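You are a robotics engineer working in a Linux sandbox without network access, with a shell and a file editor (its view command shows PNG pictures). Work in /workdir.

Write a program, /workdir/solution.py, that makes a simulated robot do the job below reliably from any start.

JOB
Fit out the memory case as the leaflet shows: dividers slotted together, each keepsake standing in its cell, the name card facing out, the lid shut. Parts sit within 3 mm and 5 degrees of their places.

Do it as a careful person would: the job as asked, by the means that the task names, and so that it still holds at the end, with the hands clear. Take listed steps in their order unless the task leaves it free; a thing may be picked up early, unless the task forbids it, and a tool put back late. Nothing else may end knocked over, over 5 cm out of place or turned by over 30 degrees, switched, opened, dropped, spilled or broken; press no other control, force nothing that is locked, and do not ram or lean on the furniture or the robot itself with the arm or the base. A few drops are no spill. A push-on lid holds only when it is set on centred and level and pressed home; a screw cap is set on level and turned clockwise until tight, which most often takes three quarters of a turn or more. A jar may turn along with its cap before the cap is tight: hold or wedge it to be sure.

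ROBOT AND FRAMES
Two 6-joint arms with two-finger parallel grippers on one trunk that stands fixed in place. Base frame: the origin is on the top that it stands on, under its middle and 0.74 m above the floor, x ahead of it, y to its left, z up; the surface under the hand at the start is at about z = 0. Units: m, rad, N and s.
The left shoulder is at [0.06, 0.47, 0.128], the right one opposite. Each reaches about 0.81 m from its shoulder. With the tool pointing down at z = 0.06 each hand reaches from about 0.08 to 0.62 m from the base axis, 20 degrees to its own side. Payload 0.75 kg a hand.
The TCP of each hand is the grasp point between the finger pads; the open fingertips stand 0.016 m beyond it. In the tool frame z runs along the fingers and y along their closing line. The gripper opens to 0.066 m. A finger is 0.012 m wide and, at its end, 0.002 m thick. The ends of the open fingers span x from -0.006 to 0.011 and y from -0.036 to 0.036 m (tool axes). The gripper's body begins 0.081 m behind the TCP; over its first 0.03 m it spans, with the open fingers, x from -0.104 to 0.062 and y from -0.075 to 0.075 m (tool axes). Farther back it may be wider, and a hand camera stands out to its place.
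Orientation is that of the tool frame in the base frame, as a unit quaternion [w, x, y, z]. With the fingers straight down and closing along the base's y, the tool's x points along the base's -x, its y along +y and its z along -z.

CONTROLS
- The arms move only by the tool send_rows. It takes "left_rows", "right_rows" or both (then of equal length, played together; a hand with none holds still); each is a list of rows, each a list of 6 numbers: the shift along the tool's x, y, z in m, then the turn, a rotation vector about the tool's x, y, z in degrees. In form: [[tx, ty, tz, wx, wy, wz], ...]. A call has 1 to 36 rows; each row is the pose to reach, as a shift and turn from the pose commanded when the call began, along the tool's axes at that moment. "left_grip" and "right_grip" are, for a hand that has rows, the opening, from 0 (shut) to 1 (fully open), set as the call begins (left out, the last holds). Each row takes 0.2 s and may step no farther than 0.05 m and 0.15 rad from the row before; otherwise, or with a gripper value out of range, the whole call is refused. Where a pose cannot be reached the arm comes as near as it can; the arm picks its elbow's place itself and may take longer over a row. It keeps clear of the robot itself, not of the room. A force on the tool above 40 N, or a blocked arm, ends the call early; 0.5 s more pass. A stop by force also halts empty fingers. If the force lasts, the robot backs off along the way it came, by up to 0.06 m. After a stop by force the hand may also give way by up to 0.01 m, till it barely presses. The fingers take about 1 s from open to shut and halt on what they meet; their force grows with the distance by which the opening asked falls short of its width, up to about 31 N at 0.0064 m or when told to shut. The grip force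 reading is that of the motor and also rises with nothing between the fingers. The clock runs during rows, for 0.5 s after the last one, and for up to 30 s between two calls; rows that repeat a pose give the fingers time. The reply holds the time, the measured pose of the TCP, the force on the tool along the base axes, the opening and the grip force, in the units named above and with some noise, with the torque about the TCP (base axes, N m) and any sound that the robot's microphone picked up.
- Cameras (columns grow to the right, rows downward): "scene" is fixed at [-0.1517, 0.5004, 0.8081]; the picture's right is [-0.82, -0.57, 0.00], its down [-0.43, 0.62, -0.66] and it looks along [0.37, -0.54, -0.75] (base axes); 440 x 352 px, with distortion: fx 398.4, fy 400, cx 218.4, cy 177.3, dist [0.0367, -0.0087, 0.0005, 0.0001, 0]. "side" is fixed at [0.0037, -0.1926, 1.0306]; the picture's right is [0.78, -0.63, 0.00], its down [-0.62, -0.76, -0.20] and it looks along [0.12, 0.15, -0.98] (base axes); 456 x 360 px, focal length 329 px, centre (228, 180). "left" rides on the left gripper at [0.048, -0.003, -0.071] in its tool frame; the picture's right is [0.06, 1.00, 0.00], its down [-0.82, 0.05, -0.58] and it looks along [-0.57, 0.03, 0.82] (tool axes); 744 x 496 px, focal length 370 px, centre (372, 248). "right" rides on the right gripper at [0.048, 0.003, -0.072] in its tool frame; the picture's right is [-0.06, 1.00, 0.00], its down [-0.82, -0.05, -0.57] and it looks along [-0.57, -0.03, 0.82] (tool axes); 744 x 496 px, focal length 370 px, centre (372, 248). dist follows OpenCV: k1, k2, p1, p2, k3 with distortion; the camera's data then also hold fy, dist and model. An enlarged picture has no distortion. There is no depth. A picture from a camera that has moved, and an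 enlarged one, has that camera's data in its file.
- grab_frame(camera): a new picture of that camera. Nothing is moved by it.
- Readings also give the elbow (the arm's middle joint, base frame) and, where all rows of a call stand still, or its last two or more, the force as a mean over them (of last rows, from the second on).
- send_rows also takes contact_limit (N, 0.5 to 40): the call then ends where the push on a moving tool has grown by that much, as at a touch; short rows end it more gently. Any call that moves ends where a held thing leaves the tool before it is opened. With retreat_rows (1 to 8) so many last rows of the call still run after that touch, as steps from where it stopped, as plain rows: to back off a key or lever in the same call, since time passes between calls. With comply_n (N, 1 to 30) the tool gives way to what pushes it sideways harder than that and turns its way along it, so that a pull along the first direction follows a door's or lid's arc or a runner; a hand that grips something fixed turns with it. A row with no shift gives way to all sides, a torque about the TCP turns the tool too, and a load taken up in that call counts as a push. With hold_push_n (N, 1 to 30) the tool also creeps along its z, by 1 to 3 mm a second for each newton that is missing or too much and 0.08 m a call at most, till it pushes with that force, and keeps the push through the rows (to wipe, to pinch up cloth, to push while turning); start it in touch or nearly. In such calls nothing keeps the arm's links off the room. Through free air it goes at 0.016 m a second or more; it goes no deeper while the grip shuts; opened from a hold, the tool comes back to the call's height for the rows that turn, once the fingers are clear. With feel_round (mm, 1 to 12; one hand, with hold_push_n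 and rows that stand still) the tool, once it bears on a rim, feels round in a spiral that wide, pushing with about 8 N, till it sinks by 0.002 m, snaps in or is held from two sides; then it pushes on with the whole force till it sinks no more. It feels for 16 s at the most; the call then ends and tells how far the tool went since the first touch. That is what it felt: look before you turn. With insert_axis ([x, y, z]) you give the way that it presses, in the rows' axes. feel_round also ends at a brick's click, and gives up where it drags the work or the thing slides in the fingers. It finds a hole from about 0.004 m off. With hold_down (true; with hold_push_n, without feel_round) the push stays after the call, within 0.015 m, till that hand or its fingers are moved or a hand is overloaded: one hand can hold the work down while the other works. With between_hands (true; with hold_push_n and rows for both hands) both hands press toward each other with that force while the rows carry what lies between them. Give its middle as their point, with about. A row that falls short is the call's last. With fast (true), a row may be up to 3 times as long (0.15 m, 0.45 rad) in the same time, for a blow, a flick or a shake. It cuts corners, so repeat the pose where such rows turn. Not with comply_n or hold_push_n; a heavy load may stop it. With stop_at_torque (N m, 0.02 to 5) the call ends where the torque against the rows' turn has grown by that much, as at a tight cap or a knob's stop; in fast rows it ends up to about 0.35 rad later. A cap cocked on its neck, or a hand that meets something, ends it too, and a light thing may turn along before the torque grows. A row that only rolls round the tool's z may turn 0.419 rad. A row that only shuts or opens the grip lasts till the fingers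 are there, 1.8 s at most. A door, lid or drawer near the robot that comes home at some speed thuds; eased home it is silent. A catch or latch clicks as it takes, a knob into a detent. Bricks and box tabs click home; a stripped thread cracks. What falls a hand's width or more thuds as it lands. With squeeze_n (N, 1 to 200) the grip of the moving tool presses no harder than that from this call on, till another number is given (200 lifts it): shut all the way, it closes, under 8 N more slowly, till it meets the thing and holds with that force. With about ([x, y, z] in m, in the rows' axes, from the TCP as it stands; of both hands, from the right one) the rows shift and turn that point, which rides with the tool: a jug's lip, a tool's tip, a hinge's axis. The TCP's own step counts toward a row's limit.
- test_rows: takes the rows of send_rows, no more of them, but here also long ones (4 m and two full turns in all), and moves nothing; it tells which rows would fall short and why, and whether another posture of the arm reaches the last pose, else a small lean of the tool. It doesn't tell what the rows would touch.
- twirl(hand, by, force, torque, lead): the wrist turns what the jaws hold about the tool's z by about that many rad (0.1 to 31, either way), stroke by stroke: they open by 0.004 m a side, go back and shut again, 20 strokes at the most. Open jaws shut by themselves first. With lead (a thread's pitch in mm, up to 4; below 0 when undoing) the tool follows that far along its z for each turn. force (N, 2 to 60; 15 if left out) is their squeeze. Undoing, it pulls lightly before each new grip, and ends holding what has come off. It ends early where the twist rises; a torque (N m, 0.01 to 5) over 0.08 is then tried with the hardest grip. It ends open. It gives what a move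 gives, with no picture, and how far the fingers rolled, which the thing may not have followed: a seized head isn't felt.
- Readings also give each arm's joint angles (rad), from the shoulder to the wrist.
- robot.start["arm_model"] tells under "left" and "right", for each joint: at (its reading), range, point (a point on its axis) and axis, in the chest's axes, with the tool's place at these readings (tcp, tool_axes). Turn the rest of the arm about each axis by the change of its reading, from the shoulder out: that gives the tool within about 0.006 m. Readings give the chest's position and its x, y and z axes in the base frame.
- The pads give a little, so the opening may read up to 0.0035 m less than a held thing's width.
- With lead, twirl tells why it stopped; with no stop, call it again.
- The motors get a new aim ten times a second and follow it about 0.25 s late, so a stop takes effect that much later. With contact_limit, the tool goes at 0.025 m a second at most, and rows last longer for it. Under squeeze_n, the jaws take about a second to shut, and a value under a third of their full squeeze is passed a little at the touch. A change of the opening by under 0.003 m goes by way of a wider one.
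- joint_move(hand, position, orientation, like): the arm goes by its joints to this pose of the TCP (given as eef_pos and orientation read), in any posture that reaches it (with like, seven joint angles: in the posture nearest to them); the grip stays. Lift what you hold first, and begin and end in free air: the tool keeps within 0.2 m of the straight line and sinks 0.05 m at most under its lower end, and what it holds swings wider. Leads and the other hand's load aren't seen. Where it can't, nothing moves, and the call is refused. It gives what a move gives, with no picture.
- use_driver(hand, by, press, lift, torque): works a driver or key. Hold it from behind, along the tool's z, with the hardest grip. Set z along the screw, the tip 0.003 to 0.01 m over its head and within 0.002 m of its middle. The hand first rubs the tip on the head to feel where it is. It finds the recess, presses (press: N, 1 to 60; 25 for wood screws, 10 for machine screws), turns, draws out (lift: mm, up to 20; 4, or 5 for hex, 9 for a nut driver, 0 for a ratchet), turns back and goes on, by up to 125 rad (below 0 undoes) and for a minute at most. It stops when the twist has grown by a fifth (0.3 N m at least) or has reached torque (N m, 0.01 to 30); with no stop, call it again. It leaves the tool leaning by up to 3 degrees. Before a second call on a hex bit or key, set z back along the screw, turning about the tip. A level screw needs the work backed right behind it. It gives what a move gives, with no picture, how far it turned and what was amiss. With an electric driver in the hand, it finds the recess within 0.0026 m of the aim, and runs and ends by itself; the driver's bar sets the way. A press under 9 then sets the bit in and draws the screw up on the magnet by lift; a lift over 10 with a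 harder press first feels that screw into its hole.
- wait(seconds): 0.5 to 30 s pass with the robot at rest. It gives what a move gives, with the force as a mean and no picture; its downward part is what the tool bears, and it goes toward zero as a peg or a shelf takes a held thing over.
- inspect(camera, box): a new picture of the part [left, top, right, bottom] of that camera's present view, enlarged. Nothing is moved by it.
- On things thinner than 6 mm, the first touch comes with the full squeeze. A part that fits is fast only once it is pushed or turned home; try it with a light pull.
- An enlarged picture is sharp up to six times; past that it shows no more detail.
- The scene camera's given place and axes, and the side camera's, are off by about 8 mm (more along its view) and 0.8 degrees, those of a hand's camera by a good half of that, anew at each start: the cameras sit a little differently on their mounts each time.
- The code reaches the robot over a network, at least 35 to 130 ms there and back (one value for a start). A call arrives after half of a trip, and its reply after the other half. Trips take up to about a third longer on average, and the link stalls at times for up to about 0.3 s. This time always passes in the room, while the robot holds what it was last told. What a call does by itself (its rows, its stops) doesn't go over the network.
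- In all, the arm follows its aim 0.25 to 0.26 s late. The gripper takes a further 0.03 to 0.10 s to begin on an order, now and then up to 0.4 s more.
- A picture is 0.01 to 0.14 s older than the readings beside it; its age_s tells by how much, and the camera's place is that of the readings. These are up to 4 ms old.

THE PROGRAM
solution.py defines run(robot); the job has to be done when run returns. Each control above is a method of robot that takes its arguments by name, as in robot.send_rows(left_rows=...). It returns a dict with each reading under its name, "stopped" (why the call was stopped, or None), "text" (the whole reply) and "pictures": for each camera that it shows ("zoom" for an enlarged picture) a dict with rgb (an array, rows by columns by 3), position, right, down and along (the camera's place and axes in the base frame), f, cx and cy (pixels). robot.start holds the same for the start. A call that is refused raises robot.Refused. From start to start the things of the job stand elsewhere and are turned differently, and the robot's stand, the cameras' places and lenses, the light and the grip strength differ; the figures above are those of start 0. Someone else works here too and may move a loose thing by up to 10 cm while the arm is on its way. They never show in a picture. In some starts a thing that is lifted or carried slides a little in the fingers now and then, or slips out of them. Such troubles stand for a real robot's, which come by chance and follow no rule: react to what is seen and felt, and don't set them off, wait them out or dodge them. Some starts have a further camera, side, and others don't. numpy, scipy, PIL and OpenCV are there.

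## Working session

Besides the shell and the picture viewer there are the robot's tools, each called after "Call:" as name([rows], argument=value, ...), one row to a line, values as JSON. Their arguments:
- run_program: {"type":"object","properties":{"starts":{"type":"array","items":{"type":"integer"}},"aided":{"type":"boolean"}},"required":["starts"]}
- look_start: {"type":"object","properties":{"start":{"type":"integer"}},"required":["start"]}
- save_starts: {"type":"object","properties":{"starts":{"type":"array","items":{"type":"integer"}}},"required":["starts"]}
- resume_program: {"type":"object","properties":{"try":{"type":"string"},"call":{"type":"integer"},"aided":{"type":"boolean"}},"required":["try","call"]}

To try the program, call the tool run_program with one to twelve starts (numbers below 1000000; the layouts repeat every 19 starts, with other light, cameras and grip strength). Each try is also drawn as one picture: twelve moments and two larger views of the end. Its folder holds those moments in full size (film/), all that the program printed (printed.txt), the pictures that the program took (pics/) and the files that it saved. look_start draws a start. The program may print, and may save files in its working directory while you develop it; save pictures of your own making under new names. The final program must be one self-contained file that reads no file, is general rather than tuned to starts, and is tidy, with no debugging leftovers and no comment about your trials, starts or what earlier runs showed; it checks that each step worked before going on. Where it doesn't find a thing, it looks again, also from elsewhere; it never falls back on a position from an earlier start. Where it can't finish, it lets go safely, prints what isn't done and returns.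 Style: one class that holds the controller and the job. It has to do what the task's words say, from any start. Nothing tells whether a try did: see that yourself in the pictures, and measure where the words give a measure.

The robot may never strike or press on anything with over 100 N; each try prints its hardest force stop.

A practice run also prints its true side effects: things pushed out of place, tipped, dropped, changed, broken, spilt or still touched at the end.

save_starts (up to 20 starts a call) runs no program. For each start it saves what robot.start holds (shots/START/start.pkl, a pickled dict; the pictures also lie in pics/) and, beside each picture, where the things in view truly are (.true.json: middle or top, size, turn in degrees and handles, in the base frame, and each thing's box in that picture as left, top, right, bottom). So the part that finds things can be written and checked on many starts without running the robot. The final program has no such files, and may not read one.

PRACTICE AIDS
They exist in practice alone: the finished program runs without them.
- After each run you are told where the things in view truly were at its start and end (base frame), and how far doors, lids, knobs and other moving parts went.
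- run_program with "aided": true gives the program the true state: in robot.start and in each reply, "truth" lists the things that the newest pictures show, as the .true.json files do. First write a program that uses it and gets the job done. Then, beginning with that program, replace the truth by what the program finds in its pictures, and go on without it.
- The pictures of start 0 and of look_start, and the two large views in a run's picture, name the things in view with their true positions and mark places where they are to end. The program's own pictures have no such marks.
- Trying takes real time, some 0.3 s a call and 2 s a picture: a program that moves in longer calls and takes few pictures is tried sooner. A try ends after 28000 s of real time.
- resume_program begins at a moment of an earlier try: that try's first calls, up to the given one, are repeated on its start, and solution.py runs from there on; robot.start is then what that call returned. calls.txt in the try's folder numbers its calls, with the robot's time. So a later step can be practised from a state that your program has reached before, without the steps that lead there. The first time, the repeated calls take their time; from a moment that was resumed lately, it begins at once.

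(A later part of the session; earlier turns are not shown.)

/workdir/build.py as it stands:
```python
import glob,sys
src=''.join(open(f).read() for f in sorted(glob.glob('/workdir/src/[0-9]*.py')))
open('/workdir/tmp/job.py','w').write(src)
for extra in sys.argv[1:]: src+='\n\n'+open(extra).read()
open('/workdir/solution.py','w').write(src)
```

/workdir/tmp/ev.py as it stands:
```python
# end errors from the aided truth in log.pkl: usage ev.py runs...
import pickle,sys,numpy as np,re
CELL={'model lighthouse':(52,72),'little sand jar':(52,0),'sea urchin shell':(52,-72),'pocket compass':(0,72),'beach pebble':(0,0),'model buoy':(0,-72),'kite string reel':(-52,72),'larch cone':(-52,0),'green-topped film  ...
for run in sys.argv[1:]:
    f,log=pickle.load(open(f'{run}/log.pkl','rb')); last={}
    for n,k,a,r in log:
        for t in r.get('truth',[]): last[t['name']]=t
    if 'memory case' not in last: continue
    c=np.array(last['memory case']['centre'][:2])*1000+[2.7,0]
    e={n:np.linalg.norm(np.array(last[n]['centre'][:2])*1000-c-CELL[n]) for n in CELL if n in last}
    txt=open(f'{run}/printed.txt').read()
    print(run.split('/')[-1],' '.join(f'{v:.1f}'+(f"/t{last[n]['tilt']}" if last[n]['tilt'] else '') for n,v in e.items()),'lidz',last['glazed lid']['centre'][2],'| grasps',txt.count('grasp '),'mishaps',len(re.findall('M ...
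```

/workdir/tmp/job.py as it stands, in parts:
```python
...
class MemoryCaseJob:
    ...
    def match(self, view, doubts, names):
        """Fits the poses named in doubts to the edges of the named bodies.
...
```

Call:
run_program(starts=[31,34,35,36], aided=true)

```text
start 31: the program ran to its end; ended at 632 s after 444 calls; force stops 0; side effects: none; picture: runs/022_start31/film.png
truly, at the start (base frame, m): long divider middle [0.185, 0.245, 0.021], turned -90.0 degrees; short divider middle [0.185, -0.245, 0.021], turned -90.0 degrees; long divider middle [0.232, 0.245, 0.021], turned -90.0 degrees; short divider middle [0.232, -0.245, 0.021], turned -90.0 degrees; model lighthouse middle [0.245, -0.358, 0.022], turned 51.0 degrees; little sand jar middle [0.398, -0.286, 0.022], turned 175.0 degrees; sea urchin shell middle [0.12, 0.035, 0.011], turned 34.0 degrees; pocket compass middle [0.345, -0.383, 0.013], turned 24.0 degrees; beach pebble middle [0.335, -0.224, 0.016], turned -122.0 degrees; model buoy middle [0.306, -0.313, 0.021], turned 67.0 degrees; kite string reel middle [0.506, -0.298, 0.013], turned -129.0 degrees; larch cone middle [0.14, -0.244, 0.018], turned -92.0 degrees; green-topped film tub middle [0.408, -0.192, 0.021], turned 5.0 degrees; glazed lid middle [0.345, 0.308, 0.021], turned 92.0 degrees; seaside name card middle [0.285, -0.21, 0.022], turned -90.0 degrees; memory case middle [0.262, -0.015, 0.028], turned -90.0 degrees
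truly, at the end (base frame, m): long divider middle [0.239, -0.014, 0.026], turned -90.0 degrees; short divider middle [0.265, -0.05, 0.026], turned 180.0 degrees; long divider middle [0.291, -0.014, 0.026], turned -90.0 degrees; short divider middle [0.266, 0.022, 0.026], turned 179.0 degrees; model lighthouse middle [0.318, 0.059, 0.027], turned 21.0 degrees; little sand jar middle [0.319, -0.013, 0.027], turned 145.0 degrees; sea urchin shell middle [0.317, -0.086, 0.022], turned -10.0 degrees; pocket compass middle [0.266, 0.057, 0.018], turned 9.0 degrees; beach pebble middle [0.266, -0.013, 0.021], turned -169.0 degrees; model buoy middle [0.265, -0.085, 0.026], turned 37.0 degrees; kite string reel middle [0.214, 0.059, 0.024], turned -144.0 degrees; larch cone middle [0.214, -0.014, 0.027], turned -109.0 degrees; green-topped film tub middle [0.214, -0.086, 0.026], turned -26.0 degrees; glazed lid middle [0.267, -0.015, 0.059], turned 90.0 degrees; seaside name card middle [0.18, -0.015, 0.028], turned -89.0 degrees; green twine spool middle [0.615, 0.54, 0.025], turned 90.0 degrees
1.2, 0.2, 0.0], 'tilt', 0) 
larch cone call 318 t 449.1
   sight v84 moved 2.0 [1212.07, 2.13, 1.0] tilt 36 off 239.3 ([-1.0, 0.5, -0.4], 'tilt', 34) 
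   sight v85 moved 0.9 [1168.22, 2.04, 1.0] tilt 38 off 238.8 ([-1.4, 0.0, -0.7], 'tilt', 34) 
   grasp right 28.7 of 30.0 12.6 [ 0.14  0.25  0.28  0.14  0.   -0.3 ] pitch 0 call 330
   put [0.1 1.  0.7] tilt 0 28.7 [-1.3, 0.9, 7.4] call 343
   sight v87 moved 2.2 [1305.48, 2.23, 1.0] tilt 0 off 2.1 ([0.4, 0.8, 0.0], 'tilt', 0) 
   sight v88 moved 0.1 [1284.27, 2.2, 1.0] tilt 0 off 2.2 ([0.4, 0.7, 0.0], 'tilt', 0) 
   sight v89 moved 0.2 [1235.54, 2.16, 0.99] tilt 0 off 2.2 ([0.5, 0.9, 0.0], 'tilt', 0) 
   grasp right 28.7 of 30.0 12.3 [ 0.34  0.43  1.32  0.38 -0.1   0.14] pitch 0 call 357
   put [0.3 0.1 0.2] tilt 1 28.7 [-0.3, -1.0, 5.4] call 363
   sight v91 moved 1.0 [1289.38, 2.19, 1.0] tilt 0 off 1.0 ([-0.3, -0.3, 0.0], 'tilt', 0) 
film tub call 367 t 523.1
   sight v92 moved 0.8 [2282.29, 2.58, 1.0] tilt 0 off 222.4 ([-0.6, -0.1, 0.0], 'tilt', 0) 
   sight v93 moved 0.1 [2216.24, 2.48, 1.0] tilt 0 off 222.5 ([-0.6, -0.0, 0.0], 'tilt', 0) 
   grasp right 30.1 of 32.4 12.8 [ 0.42 -0.16  1.21  0.07 -0.39  0.12] pitch 0 call 375
   put [ 0.7 -0.5 -0.1] tilt 0 30.1 [-1.1, -2.7, 6.5] call 387
   sight v95 moved 1.1 [2214.71, 2.5, 1.0] tilt 0 off 1.2 ([-0.2, 0.2, 0.0], 'tilt', 0) 
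name card call 391 t 552.5
   sight v96 moved 0.1 [26. 26.] tilt 0 off 222.9  
   sight v97 moved 0.1 [29. 29.] tilt 0 off 222.9  
   grasp right 0.7 of 2.0 33.3 [ 0.05  0.24  0.79 -0.14  0.26 -0.17] pitch 0 call 398
      change [-1.1 -0.5 -0.5  0.   0.1 -0.1]       [[0.3, -3.8, 43.7], [0.3, -3.8, 42.8]] [46. 50.] c 403 v 99
      change [-0.8  1.3  0.9 -0.2 -0.1 -0.1]       [[-0.2, 1.8, 16.2], [-0.3, 1.8, 16.1]] [34. 38.] c 411 v 101
       [[-0.0, -0.6, 0.5], [0.0, -0.6, 0.5]] [22. 28.] c 416 v 102
lid call 416 t 587.5
   sight v103 moved 1.0 [171. 174.] tilt 0 off 334.5 ([-0.0, -0.3, -0.2], 'tilt', 0) 
   sight v104 moved 0.3 [183. 184.] tilt 0 off 334.5 ([-0.2, -0.2, -0.0], 'tilt', 0) 
   grasp left 21.0 of 22.0 33.5 [ 0.4   0.35  0.02 -0.07 -0.05  0.02] pitch 0 call 427
       [[3.1, 1.8, 12.4], [1.3, 1.8, 15.0], [3.1, 3.2, 13.1], [1.3, 3.1, 15.7]] [230. 247.] c 431 v 105
       [[1.5, -0.7, -0.1], [1.1, -0.7, 0.0], [1.5, -0.5, -0.1], [1.1, -0.5, 0.0]] [224. 234.] c 438 v 106
       [[1.7, -0.8, -0.2], [0.7, -0.8, -0.1], [1.7, 0.0, -0.2], [0.7, 0.0, -0.1]] [261. 267.] c 442 v 107
calls 444 views 107 robot time 631.6 real 975

start 34: the program ran to its end; ended at 626 s after 412 calls; force stops 0; side effects: none; picture: runs/022_start34/film.png
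truly, at the start (base frame, m): long divider middle [0.185, 0.245, 0.021], turned -90.0 degrees; short divider middle [0.185, -0.245, 0.021], turned -90.0 degrees; long divider middle [0.232, 0.245, 0.021], turned -90.0 degrees; short divider middle [0.232, -0.245, 0.021], turned -90.0 degrees; model lighthouse middle [0.52, -0.257, 0.016], turned 127.0 degrees; little sand jar middle [0.139, 0.022, 0.019], turned 111.0 degrees; sea urchin shell middle [0.412, 0.08, 0.017], turned 170.0 degrees; pocket compass middle [0.41, -0.299, 0.013], turned 21.0 degrees; beach pebble middle [0.412, -0.056, 0.016], turned -110.0 degrees; model buoy middle [0.346, -0.388, 0.021], turned -22.0 degrees; kite string reel middle [0.304, -0.272, 0.019], turned 57.0 degrees; larch cone middle [0.101, -0.183, 0.016], turned 89.0 degrees; green-topped film tub middle [0.103, 0.095, 0.015], turned -165.0 degrees; glazed lid middle [0.336, 0.291, 0.021], turned -88.0 degrees; seaside name card middle [0.285, -0.21, 0.022], turned -90.0 degrees; memory case middle [0.262, -0.015, 0.028], turned -90.0 degrees
truly, at the end (base frame, m): long divider middle [0.238, -0.016, 0.026], turned -90.0 degrees; short divider middle [0.264, -0.052, 0.026], turned 180.0 degrees; long divider middle [0.29, -0.016, 0.026], turned -90.0 degrees; short divider middle [0.264, 0.021, 0.026], turned 180.0 degrees; model lighthouse middle [0.315, 0.057, 0.027], turned 24.0 degrees; little sand jar middle [0.316, -0.015, 0.027], turned 67.0 degrees; sea urchin shell middle [0.317, -0.088, 0.022], turned 64.0 degrees; pocket compass middle [0.264, 0.056, 0.018], turned -9.0 degrees; beach pebble middle [0.265, -0.016, 0.021], turned -155.0 degrees; model buoy middle [0.266, -0.088, 0.026], turned -37.0 degrees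; kite string reel middle [0.213, 0.058, 0.024], turned 27.0 degrees; larch cone middle [0.212, -0.015, 0.027], turned 15.0 degrees; green-topped film tub middle [0.21, -0.088, 0.026], turned 104.0 degrees; glazed lid middle [0.265, -0.015, 0.059], turned -90.0 degrees; seaside name card middle [0.179, -0.016, 0.028], turned -90.0 degrees; green twine spool middle [0.615, 0.54, 0.025], turned 90.0 degrees
t', 0) 
reel call 288 t 449.1
   sight v81 moved 0.3 [2217.96, 2.61, 1.0] tilt 0 off 341.3 ([-0.2, -0.0, 0.0], 'tilt', 0) 
   sight v82 moved 0.0 [2190.11, 2.59, 1.0] tilt 0 off 341.2 ([-0.2, -0.0, 0.0], 'tilt', 0) 
   grasp right 26.1 of 30.2 12.7 [ 0.29 -0.61 -0.47 -0.09 -0.01  0.49] pitch 0 call 298
   put [ 0.3  0.9 -0.2] tilt 0 26.1 [2.5, 8.8, 4.3] call 307
   sight v84 moved 1.8 [1942.92, 2.31, 1.0] tilt 0 off 1.8 ([-0.5, 0.6, 0.0], 'tilt', 0) 
larch cone call 311 t 479.6
   sight v85 moved 0.2 [1185.91, 1.99, 1.0] tilt 0 off 202.2 ([0.4, 0.6, 0.0], 'tilt', 0) 
   sight v86 moved 0.1 [1185.64, 2.02, 1.0] tilt 0 off 202.2 ([0.4, 0.6, 0.0], 'tilt', 0) 
   grasp right 28.5 of 30.0 15.6 [-0.55  0.27  0.58 -0.01  0.17 -0.3 ] pitch 0 call 321
   put [ 0.2  0.9 -0.5] tilt 0 28.5 [-0.7, -1.7, 4.8] call 333
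   sight v88 moved 0.5 [1335.78, 2.26, 1.0] tilt 0 off 0.6 ([0.7, -0.0, 0.0], 'tilt', 0) 
film tub call 337 t 513.0
   sight v89 moved 0.2 [1874.6, 2.08, 1.0] tilt 0 off 212.8 ([-0.2, 0.0, 0.0], 'tilt', 0) 
   sight v90 moved 0.1 [1825.83, 2.02, 1.0] tilt 0 off 212.8 ([-0.3, -0.0, 0.0], 'tilt', 0) 
   grasp right 29.6 of 32.4 15.7 [-0.11 -1.61 -2.76 -0.23  0.07 -0.02] pitch 0 call 347
   put [ 0.2  0.2 -0.7] tilt 1 30.0 [-0.2, -0.7, 1.6] call 354
   sight v92 moved 1.7 [2306.23, 2.56, 0.99] tilt 0 off 1.3 ([-0.7, 0.3, 0.0], 'tilt', 0) 
name card call 358 t 544.3
   sight v93 moved 0.2 [27. 27.] tilt 0 off 221.6  
   sight v94 moved 0.1 [37. 38.] tilt 0 off 221.7  
   grasp right 0.8 of 2.0 32.3 [-0.12  0.45  0.42  0.15 -0.06 -0.13] pitch 0 call 366
      change [-0.7  0.  -0.1  0.5 -0.  -0.1]       [[-1.5, -5.8, 42.7], [-1.8, -5.8, 41.9]] [47. 51.] c 371 v 96
      change [-0.8 -0.8  0.2  1.1 -0.1 -0. ]       [[0.2, -0.8, 15.7], [0.0, -0.8, 16.8]] [28. 39.] c 379 v 98
       [[-0.1, -0.4, 0.0], [-0.1, -0.4, 0.0]] [22. 27.] c 384 v 99
lid call 384 t 580.7
   sight v100 moved 1.4 [228. 228.] tilt 0 off 317.7 ([0.3, 0.1, -0.3], 'tilt', 0) 
   sight v101 moved 0.3 [211. 212.] tilt 0 off 317.5 ([0.4, 0.3, -0.4], 'tilt', 0) 
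   grasp left 21.1 of 22.0 32.3 [-2.1   0.67 -2.13  0.11  0.12 -0.43] pitch 0 call 396
       [[2.7, -3.9, 22.2], [0.9, -3.9, 21.4], [2.7, -2.6, 23.1], [0.9, -2.6, 22.4]] [150. 151.] c 400 v 102
       [[1.1, 1.3, -0.0], [1.2, 1.3, 0.2], [1.1, 1.2, -0.0], [1.2, 1.2, 0.1]] [125. 128.] c 406 v 103
       [[1.4, 0.1, -0.2], [1.0, 0.1, 0.1], [1.4, 0.4, -0.2], [1.0, 0.3, 0.0]] [197. 204.] c 410 v 104
calls 412 views 104 robot time 626.1 real 956

start 35: the program ran to its end; ended at 626 s after 412 calls; force stops 0; side effects: none; picture: runs/022_start35/film.png
truly, at the start (base frame, m): long divider middle [0.185, 0.195, 0.021], turned -90.0 degrees; short divider middle [0.185, -0.295, 0.021], turned -90.0 degrees; long divider middle [0.232, 0.195, 0.021], turned -90.0 degrees; short divider middle [0.232, -0.295, 0.021], turned -90.0 degrees; model lighthouse middle [0.315, -0.263, 0.022], turned -14.0 degrees; little sand jar middle [0.093, -0.217, 0.016], turned 30.0 degrees; sea urchin shell middle [0.42, 0.001, 0.017], turned -92.0 degrees; pocket compass middle [0.369, -0.418, 0.013], turned 149.0 degrees; beach pebble middle [0.438, -0.07, 0.016], turned -39.0 degrees; model buoy middle [0.285, -0.435, 0.021], turned -15.0 degrees; kite string reel middle [0.361, -0.338, 0.019], turned -105.0 degrees; larch cone middle [0.024, -0.307, 0.016], turned 148.0 degrees; green-topped film tub middle [0.516, -0.338, 0.015], turned 127.0 degrees; glazed lid middle [0.358, 0.2, 0.021], turned -90.0 degrees; seaside name card middle [0.285, -0.26, 0.022], turned -90.0 degrees; memory case middle [0.262, -0.065, 0.028], turned -90.0 degrees
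truly, at the end (base frame, m): long divider middle [0.239, -0.063, 0.026], turned -90.0 degrees; short divider middle [0.265, -0.099, 0.026], turned 180.0 degrees; long divider middle [0.291, -0.064, 0.026], turned -90.0 degrees; short divider middle [0.266, -0.028, 0.026], turned 179.0 degrees; model lighthouse middle [0.318, 0.008, 0.027], turned -28.0 degrees; little sand jar middle [0.316, -0.063, 0.027], turned -60.0 degrees; sea urchin shell middle [0.318, -0.135, 0.022], turned -153.0 degrees; pocket compass middle [0.266, 0.007, 0.018], turned 135.0 degrees; beach pebble middle [0.266, -0.063, 0.021], turned -83.0 degrees; model buoy middle [0.265, -0.136, 0.026], turned -30.0 degrees; kite string reel middle [0.214, 0.009, 0.024], turned -135.0 degrees; larch cone middle [0.213, -0.063, 0.027], turned 59.0 degrees; green-topped film tub middle [0.213, -0.136, 0.026], turned 171.0 degrees; glazed lid middle [0.266, -0.065, 0.059], turned -90.0 degrees; seaside name card middle [0.18, -0.063, 0.028], turned -90.0 degrees; green twine spool middle [0.615, 0.49, 0.025], turned 90.0 degrees
eel call 289 t 446.2
   sight v83 moved 0.3 [2145.64, 2.56, 1.0] tilt 0 off 375.9 ([-0.2, -0.1, 0.0], 'tilt', 0) 
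   sight v84 moved 0.0 [2134.56, 2.57, 1.0] tilt 0 off 375.9 ([-0.2, -0.1, 0.0], 'tilt', 0) 
   grasp right 26.3 of 30.2 14.4 [ 0.48  0.33  0.08  0.01 -0.05 -0.13] pitch 0 call 297
   put [ 0.7  0.4 -0.5] tilt 1 26.3 [1.7, 4.4, 9.2] call 307
   sight v86 moved 1.2 [1930.66, 2.31, 1.0] tilt 0 off 1.4 ([-0.2, 0.7, 0.0], 'tilt', 0) 
larch cone call 311 t 475.6
   sight v87 moved 0.5 [1040.59, 1.86, 1.0] tilt 0 off 307.8 ([0.2, -0.1, 0.0], 'tilt', 0) 
   sight v88 moved 0.3 [1026.54, 1.87, 1.0] tilt 0 off 307.5 ([-0.0, -0.2, 0.0], 'tilt', 0) UNLOCATED
   grasp right 28.6 of 30.0 14.2 [ 1.18  0.67  0.13  0.17 -0.26 -0.08] pitch 7 call 322
   put [-0.3  0.9 -0.4] tilt 0 28.6 [1.1, 0.5, 3.7] call 331
   sight v90 moved 1.8 [1230.61, 2.17, 1.0] tilt 0 off 1.5 ([0.1, 0.1, 0.0], 'tilt', 0) 
film tub call 335 t 508.9
   sight v91 moved 1.7 [1952.49, 2.16, 1.0] tilt 0 off 362.5 ([1.8, -0.3, 0.0], 'tilt', 0) 
   sight v92 moved 1.9 [2041.94, 2.27, 1.0] tilt 0 off 364.4 ([0.0, 0.5, 0.0], 'tilt', 0) 
   grasp right 29.9 of 32.4 15.0 [-0.37  0.34 -1.22 -0.11  0.15  0.22] pitch 0 call 343
   put [ 0.4 -0.5 -0.8] tilt 0 29.9 [-0.8, -2.3, 4.3] call 351
   sight v94 moved 0.5 [2170.04, 2.43, 1.0] tilt 0 off 0.9 ([-0.9, 0.7, 0.0], 'tilt', 0) 
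name card call 355 t 539.0
   sight v95 moved 0.2 [30. 30.] tilt 0 off 223.0  
   sight v96 moved 0.1 [31. 31.] tilt 0 off 223.0  
   grasp right 0.8 of 2.0 25.1 [-0.13 -0.81 -0.11 -0.24  0.02  0.14] pitch 0 call 365
      change [-0.8 -0.5 -0.4 -0.3 -0.1  0. ]       [[-1.9, -3.0, 45.1], [-1.7, -3.0, 44.5]] [44. 46.] c 370 v 98
      change [-0.8  1.3  0.8 -0.  -0.1 -0. ]       [[0.3, 1.5, 16.5], [0.0, 1.5, 16.4]] [35. 38.] c 377 v 100
       [[0.2, 0.0, 0.3], [0.5, 0.0, 0.3]] [24. 24.] c 382 v 101
lid call 382 t 577.4
   sight v102 moved 0.2 [201. 201.] tilt 0 off 282.4 ([-0.1, 0.1, -0.1], 'tilt', 0) 
   sight v103 moved 0.5 [213. 213.] tilt 0 off 282.0 ([0.3, 0.4, -0.2], 'tilt', 0) 
   grasp left 21.3 of 22.0 24.3 [ 0.83  0.25  0.88 -0.08 -0.1   0.02] pitch 8 call 395
       [[1.5, 0.7, 16.2], [1.8, 0.7, 18.1], [1.5, 0.4, 18.4], [1.8, 0.4, 20.2]] [237. 259.] c 399 v 104
       [[1.3, -1.0, -0.0], [0.3, -1.0, 0.1], [1.3, -0.2, -0.1], [0.3, -0.2, -0.0]] [226. 233.] c 406 v 105
       [[1.3, -1.0, -0.3], [0.2, -1.0, 0.0], [1.3, -0.1, -0.2], [0.2, -0.2, 0.0]] [263. 268.] c 410 v 106
calls 412 views 106 robot time 625.5 real 931

start 36: the program ran to its end; ended at 675 s after 430 calls; force stops 0; side effects: none; picture: runs/022_start36/film.png
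truly, at the start (base frame, m): long divider middle [0.185, 0.245, 0.021], turned -90.0 degrees; short divider middle [0.185, -0.245, 0.021], turned -90.0 degrees; long divider middle [0.232, 0.245, 0.021], turned -90.0 degrees; short divider middle [0.232, -0.245, 0.021], turned -90.0 degrees; model lighthouse middle [0.438, -0.044, 0.022], turned 82.0 degrees; little sand jar middle [-0.01, -0.212, 0.016], turned -55.0 degrees; sea urchin shell middle [0.381, 0.169, 0.017], turned -45.0 degrees; pocket compass middle [0.251, -0.353, 0.013], turned -8.0 degrees; beach pebble middle [0.433, -0.272, 0.016], turned 88.0 degrees; model buoy middle [0.378, -0.404, 0.017], turned 42.0 degrees; kite string reel middle [0.387, -0.087, 0.019], turned 147.0 degrees; larch cone middle [0.414, 0.005, 0.022], turned -123.0 degrees; green-topped film tub middle [0.031, 0.12, 0.015], turned -139.0 degrees; glazed lid middle [0.386, 0.321, 0.021], turned 9.0 degrees; seaside name card middle [0.285, -0.21, 0.022], turned -90.0 degrees; memory case middle [0.262, -0.015, 0.028], turned -90.0 degrees
truly, at the end (base frame, m): long divider middle [0.239, -0.014, 0.026], turned -90.0 degrees; short divider middle [0.265, -0.049, 0.026], turned -180.0 degrees; long divider middle [0.291, -0.014, 0.026], turned -90.0 degrees; short divider middle [0.265, 0.022, 0.026], turned -180.0 degrees; model lighthouse middle [0.317, 0.058, 0.027], turned 22.0 degrees; little sand jar middle [0.318, -0.012, 0.027], turned -159.0 degrees; sea urchin shell middle [0.318, -0.086, 0.022], turned 76.0 degrees; pocket compass middle [0.265, 0.058, 0.018], turned -38.0 degrees; beach pebble middle [0.265, -0.014, 0.021], turned 73.0 degrees; model buoy middle [0.265, -0.085, 0.026], turned 28.0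 degrees; kite string reel middle [0.213, 0.059, 0.024], turned 117.0 degrees; larch cone middle [0.212, -0.013, 0.027], turned -169.0 degrees; green-topped film tub middle [0.212, -0.087, 0.026], turned -64.0 degrees; glazed lid middle [0.266, -0.015, 0.059], turned 90.0 degrees; seaside name card middle [0.179, -0.014, 0.028], turned -89.0 degrees; folded cream baby top middle [0.403, 0.736, 0.034], turned -89.0 degrees
 'tilt', 0) 
reel call 306 t 484.7
   sight v85 moved 0.5 [2137.49, 2.61, 1.0] tilt 0 off 227.2 ([-0.3, 0.2, 0.0], 'tilt', 0) 
   sight v86 moved 0.1 [2119.61, 2.58, 1.0] tilt 0 off 227.2 ([-0.2, 0.1, 0.0], 'tilt', 0) 
   grasp right 26.0 of 30.2 12.7 [ 0.49  0.17  0.61  0.13  0.06 -0.07] pitch 0 call 313
   put [1.2 0.2 0.2] tilt 1 26.0 [1.3, 0.7, 1.6] call 323
   sight v88 moved 1.3 [1980.73, 2.4, 1.0] tilt 0 off 1.4 ([-0.8, -0.0, 0.0], 'tilt', 0) 
larch cone call 327 t 511.1
   sight v89 moved 0.4 [1484.43, 2.47, 1.0] tilt 0 off 202.4 ([0.0, 0.2, 0.0], 'tilt', 0) 
   sight v90 moved 0.1 [1445.8, 2.44, 1.0] tilt 0 off 202.6 ([-0.1, 0.2, 0.0], 'tilt', 0) 
   grasp right 28.7 of 30.0 12.7 [ 0.25  0.09  0.6  -0.15 -0.    0.18] pitch 7 call 336
   put [ 0.2  0.2 -0.8] tilt 1 28.7 [0.1, 1.8, 6.7] call 345
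   sight v92 moved 0.9 [1333.87, 2.23, 1.0] tilt 0 off 1.2 ([-0.0, 0.1, 0.0], 'tilt', 0) 
film tub call 349 t 541.0
   sight v93 moved 0.6 [1676.37, 1.7, 1.0] tilt 0 off 274.6 ([0.1, 0.4, 0.0], 'tilt', 0) 
   sight v94 moved 0.2 [1642.71, 1.68, 1.0] tilt 0 off 274.7 ([0.1, 0.2, 0.0], 'tilt', 0) 
   grasp left 30.0 of 32.4 12.9 [-0.67 -0.81  0.18 -0.02  0.2  -0.03] pitch 14 call 360
   put [-1.2 -0.2 -0.1] tilt 1 30.0 [-0.8, 3.7, 4.0] call 371
   sight v96 moved 0.7 [2141.59, 2.47, 0.9] tilt 0 off 0.5 ([-1.1, -0.6, 0.0], 'tilt', 0) 
name card call 375 t 584.0
   sight v97 moved 0.2 [28. 28.] tilt 0 off 223.0  
   sight v98 moved 0.2 [30. 30.] tilt 0 off 223.1  
   grasp right 0.8 of 2.0 32.8 [-0.32  0.25 -1.07 -0.25  0.16  0.04] pitch 0 call 385
      change [ 0.6  0.1 -0.1  0.1  0.1 -0. ]       [[2.2, -2.5, 45.9], [2.0, -2.5, 45.3]] [50. 50.] c 390 v 100
      change [ 0.5 -0.8 -0.7 -0.3  0.  -0. ]       [[1.7, -0.1, 15.7], [1.6, -0.1, 15.4]] [28. 29.] c 396 v 102
       [[0.4, -0.3, 0.2], [0.2, -0.3, 0.2]] [22. 22.] c 401 v 103
lid call 401 t 624.7
   sight v104 moved 0.9 [226. 226.] tilt 2 off 356.9 ([-0.2, 0.7, 0.5], 'tilt', 2) 
   sight v105 moved 0.1 [209. 210.] tilt 2 off 356.9 ([-0.2, 0.8, 0.4], 'tilt', 2) 
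   grasp left 21.1 of 22.0 32.9 [-0.54 -0.77 -1.3  -0.24 -0.05  0.1 ] pitch 0 call 413
       [[3.7, 2.8, 15.9], [3.1, 2.8, 20.5], [3.7, 3.3, 19.9], [3.0, 3.2, 24.5]] [233. 256.] c 417 v 106
       [[1.0, -0.4, -0.3], [1.2, -0.4, -0.1], [1.0, -0.5, -0.1], [1.2, -0.5, 0.1]] [219. 238.] c 424 v 107
       [[1.0, -0.6, -0.2], [1.0, -0.6, -0.1], [1.0, -0.6, -0.2], [1.0, -0.6, -0.0]] [265. 286.] c 428 v 108
calls 430 views 108 robot time 674.4 real 986
```

```bash
cd /workdir; python3 tmp/ev.py runs/022_*; grep -n -i -E "mishap|early|NOT SEEN|UNLOC|inf |sound|\[call" runs/022_start*/printed.txt | cut -c1-200; cat > tmp/dv.py <<'EOF'
# divider summary: measures per part and the largest in-hand change
import sys,re,numpy as np
for run in sys.argv[1:]:
    out=[]; cur=None
    for l in open(run+'/printed.txt'):
        m=re.match(r'(\w[\w ]*) call \d+ t',l)
        if m: cur=[m[1][:6],0,None,0]; out.append(cur)
        m=re.match(r'\s+change \[(.*?)\]',l)
        if m:
            c=np.array(m[1].split(),float); cur[1]+=1
            if cur[2] is None: cur[2]=c[1:4]
        if 'grasp' in l: cur[3]+=1
    print(run.split('/')[-1],' '.join(f'{n}:{k}{c.tolist()}' if k else f'{n}x{g}' if g>1 else '' for n,k,c,g in out))
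EOF
python3 tmp/dv.py runs/021_* runs/022_*
```

```text
022_start31 1.0 1.6 0.7 1.0 1.0 1.2 1.0 0.3 0.3 1.6 1.0 lidz 0.059 | grasps 16 mishaps 0
022_start34 1.7 0.7 1.0 1.2 1.0 1.6 1.0 0.7 2.9 0.3 1.0 lidz 0.059 | grasps 15 mishaps 0
022_start35 0.3 2.0 1.0 1.0 1.0 0.7 1.0 1.2 0.7 1.0 1.0/t3 lidz 0.059 | grasps 15 mishaps 0
022_start36 0.3 2.4 1.3 0.3 0.3 1.0 1.0 1.2 1.2 1.6 0.0 lidz 0.059 | grasps 16 mishaps 0
runs/022_start31/printed.txt:81:   sight v80 moved 0.7 [1936.53, 2.33, 1.0] tilt 0 off 461.1 ([0.3, 0.5, 0.0], 'tilt', 0) UNLOCATED
runs/022_start31/printed.txt:82:   sight v81 moved 0.3 [1952.32, 2.34, 1.0] tilt 0 off 461.4 ([0.1, 0.6, 0.0], 'tilt', 0) UNLOCATED
runs/022_start35/printed.txt:91:   sight v88 moved 0.3 [1026.54, 1.87, 1.0] tilt 0 off 307.5 ([-0.0, -0.2, 0.0], 'tilt', 0) UNLOCATED
runs/022_start36/printed.txt:51:   sight v61 moved 0.7 [1177.44, 2.01, 1.0] tilt 0 off 381.3 ([-0.9, 0.2, 0.0], 'tilt', 0) UNLOCATED
runs/022_start36/printed.txt:52:   sight v62 moved 0.3 [1151.02, 2.03, 1.0] tilt 0 off 381.6 ([-0.6, 0.4, 0.0], 'tilt', 0) UNLOCATED
021_start13 far lo:4[-0.2, -0.1, -0.1] near l:5[-0.3, 0.2, 0.1] left s:4[1.0, 0.1, -0.3] right :4[1.0, -0.2, -0.5]    compasx2 pebblex2   larch x2  name c:2[-0.5, -0.4, 0.4] 
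021_start8 far lo:4[0.0, -0.1, -0.0] near l:4[-0.0, -0.2, -0.0] left s:4[-0.2, 0.0, -0.2] right :4[0.1, 0.0, -0.2]   shellx2       name c:2[-0.2, -0.3, 0.1] 
022_start31 far lo:4[-0.3, 0.8, -0.2] near l:4[-0.7, 0.6, -0.2] left s:4[0.1, -0.2, -0.4] right :4[-0.0, -3.9, -0.6]        larch x2  name c:2[-0.5, -0.5, 0.0] 
022_start34 far lo:4[-0.3, 0.0, 0.0] near l:5[-1.1, 0.6, -0.0] left s:4[-0.2, -0.7, -0.3] right :4[-0.3, 0.0, -0.4]          name c:2[0.0, -0.1, 0.5] 
022_start35 far lo:4[0.3, 0.2, 0.3] near l:4[0.2, 0.5, 0.1] left s:4[0.0, -0.2, -0.2] right :4[0.3, 0.6, -0.0]          name c:2[-0.5, -0.4, -0.3] 
022_start36 far lo:4[-0.0, -0.2, 0.0] near l:4[-0.1, 0.2, 0.1] left s:4[-0.1, -0.2, -0.1] right :4[0.7, -0.0, -0.1]   shellx2       name c:2[0.1, -0.1, 0.1] 
```

```bash
cd /workdir && ls && ls src tmp | head -150 && wc -l src/*.py && python3 build.py && wc -l solution.py
```

```text
build.py
pics
runs
shots
solution.py
src
start0
tmp
src:
10_head.py
20_models.py
30_arms.py
40_vision.py
45_things.py
47_take.py
50_parts.py
60_keepsakes.py
70_lid.py
80_job.py
90_tail.py

tmp:
Ts0.pkl
Xn.pkl
a.png
aid.py
an1.py
an2.py
an3.py
an4.py
an5.py
b.png
ba.pkl
ba.py
base.py
c.png
cams.py
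dbg.py
det0.pkl
det1.pkl
dev.py
ds.py
ds_014_start0.pkl
ds_014_start6.pkl
ds_shots.pkl
dv.py
e1.py
e2.py
e3.py
e4.py
e5.py
e6.py
e7.py
e8.py
ed.py
ev.py
explore1.py
fing.pkl
fing.py
fing2.py
job.py
k0.txt
k1.txt
k2.txt
kin.py
kin1.py
lay.py
list.py
m.jpg
m_020_start12.jpg
m_020_start15.jpg
mont.py
o0.txt
o00.png
o01.png
o02.png
o03.png
o04.png
o05.png
o06.png
o07.png
o08.png
o09.png
o1.txt
o10.png
o11.png
o12.png
o13.png
o14.png
o15.png
o16.png
o17.png
o18.png
o19.png
o2.txt
o20.png
o21.png
o22.png
o23.png
o24.png
o25.png
o26.png
o27.png
o28.png
off.py
p0.png
p1.png
p1.py
p13.png
p17.png
p18.png
p19.png
p2.png
p2.py
p3.png
p3.py
p4.png
p4.py
p5.png
p5.py
paints.pkl
scenes.png
sides.png
src_bak1
src_bak2
src_bak3
src_bak4
src_bak5
t1.py
t10.py
t11.py
t12.py
t13.py
t14.py
t15.py
t16.py
t17.py
t18.py
t19.py
t2.py
t20.py
t21.py
t22.py
t22.txt
t23.py
t24.py
t25.py
t26.py
t27.py
t28.py
t29.py
t3.py
t30.py
t31.py
t4.py
t5.py
t6.py
t7.py
   100 src/10_head.py
   219 src/20_models.py
   362 src/30_arms.py
   373 src/40_vision.py
   320 src/45_things.py
    37 src/47_take.py
   224 src/50_parts.py
   113 src/60_keepsakes.py
    62 src/70_lid.py
    46 src/80_job.py
     4 src/90_tail.py
  1860 total
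1860 solution.py
```

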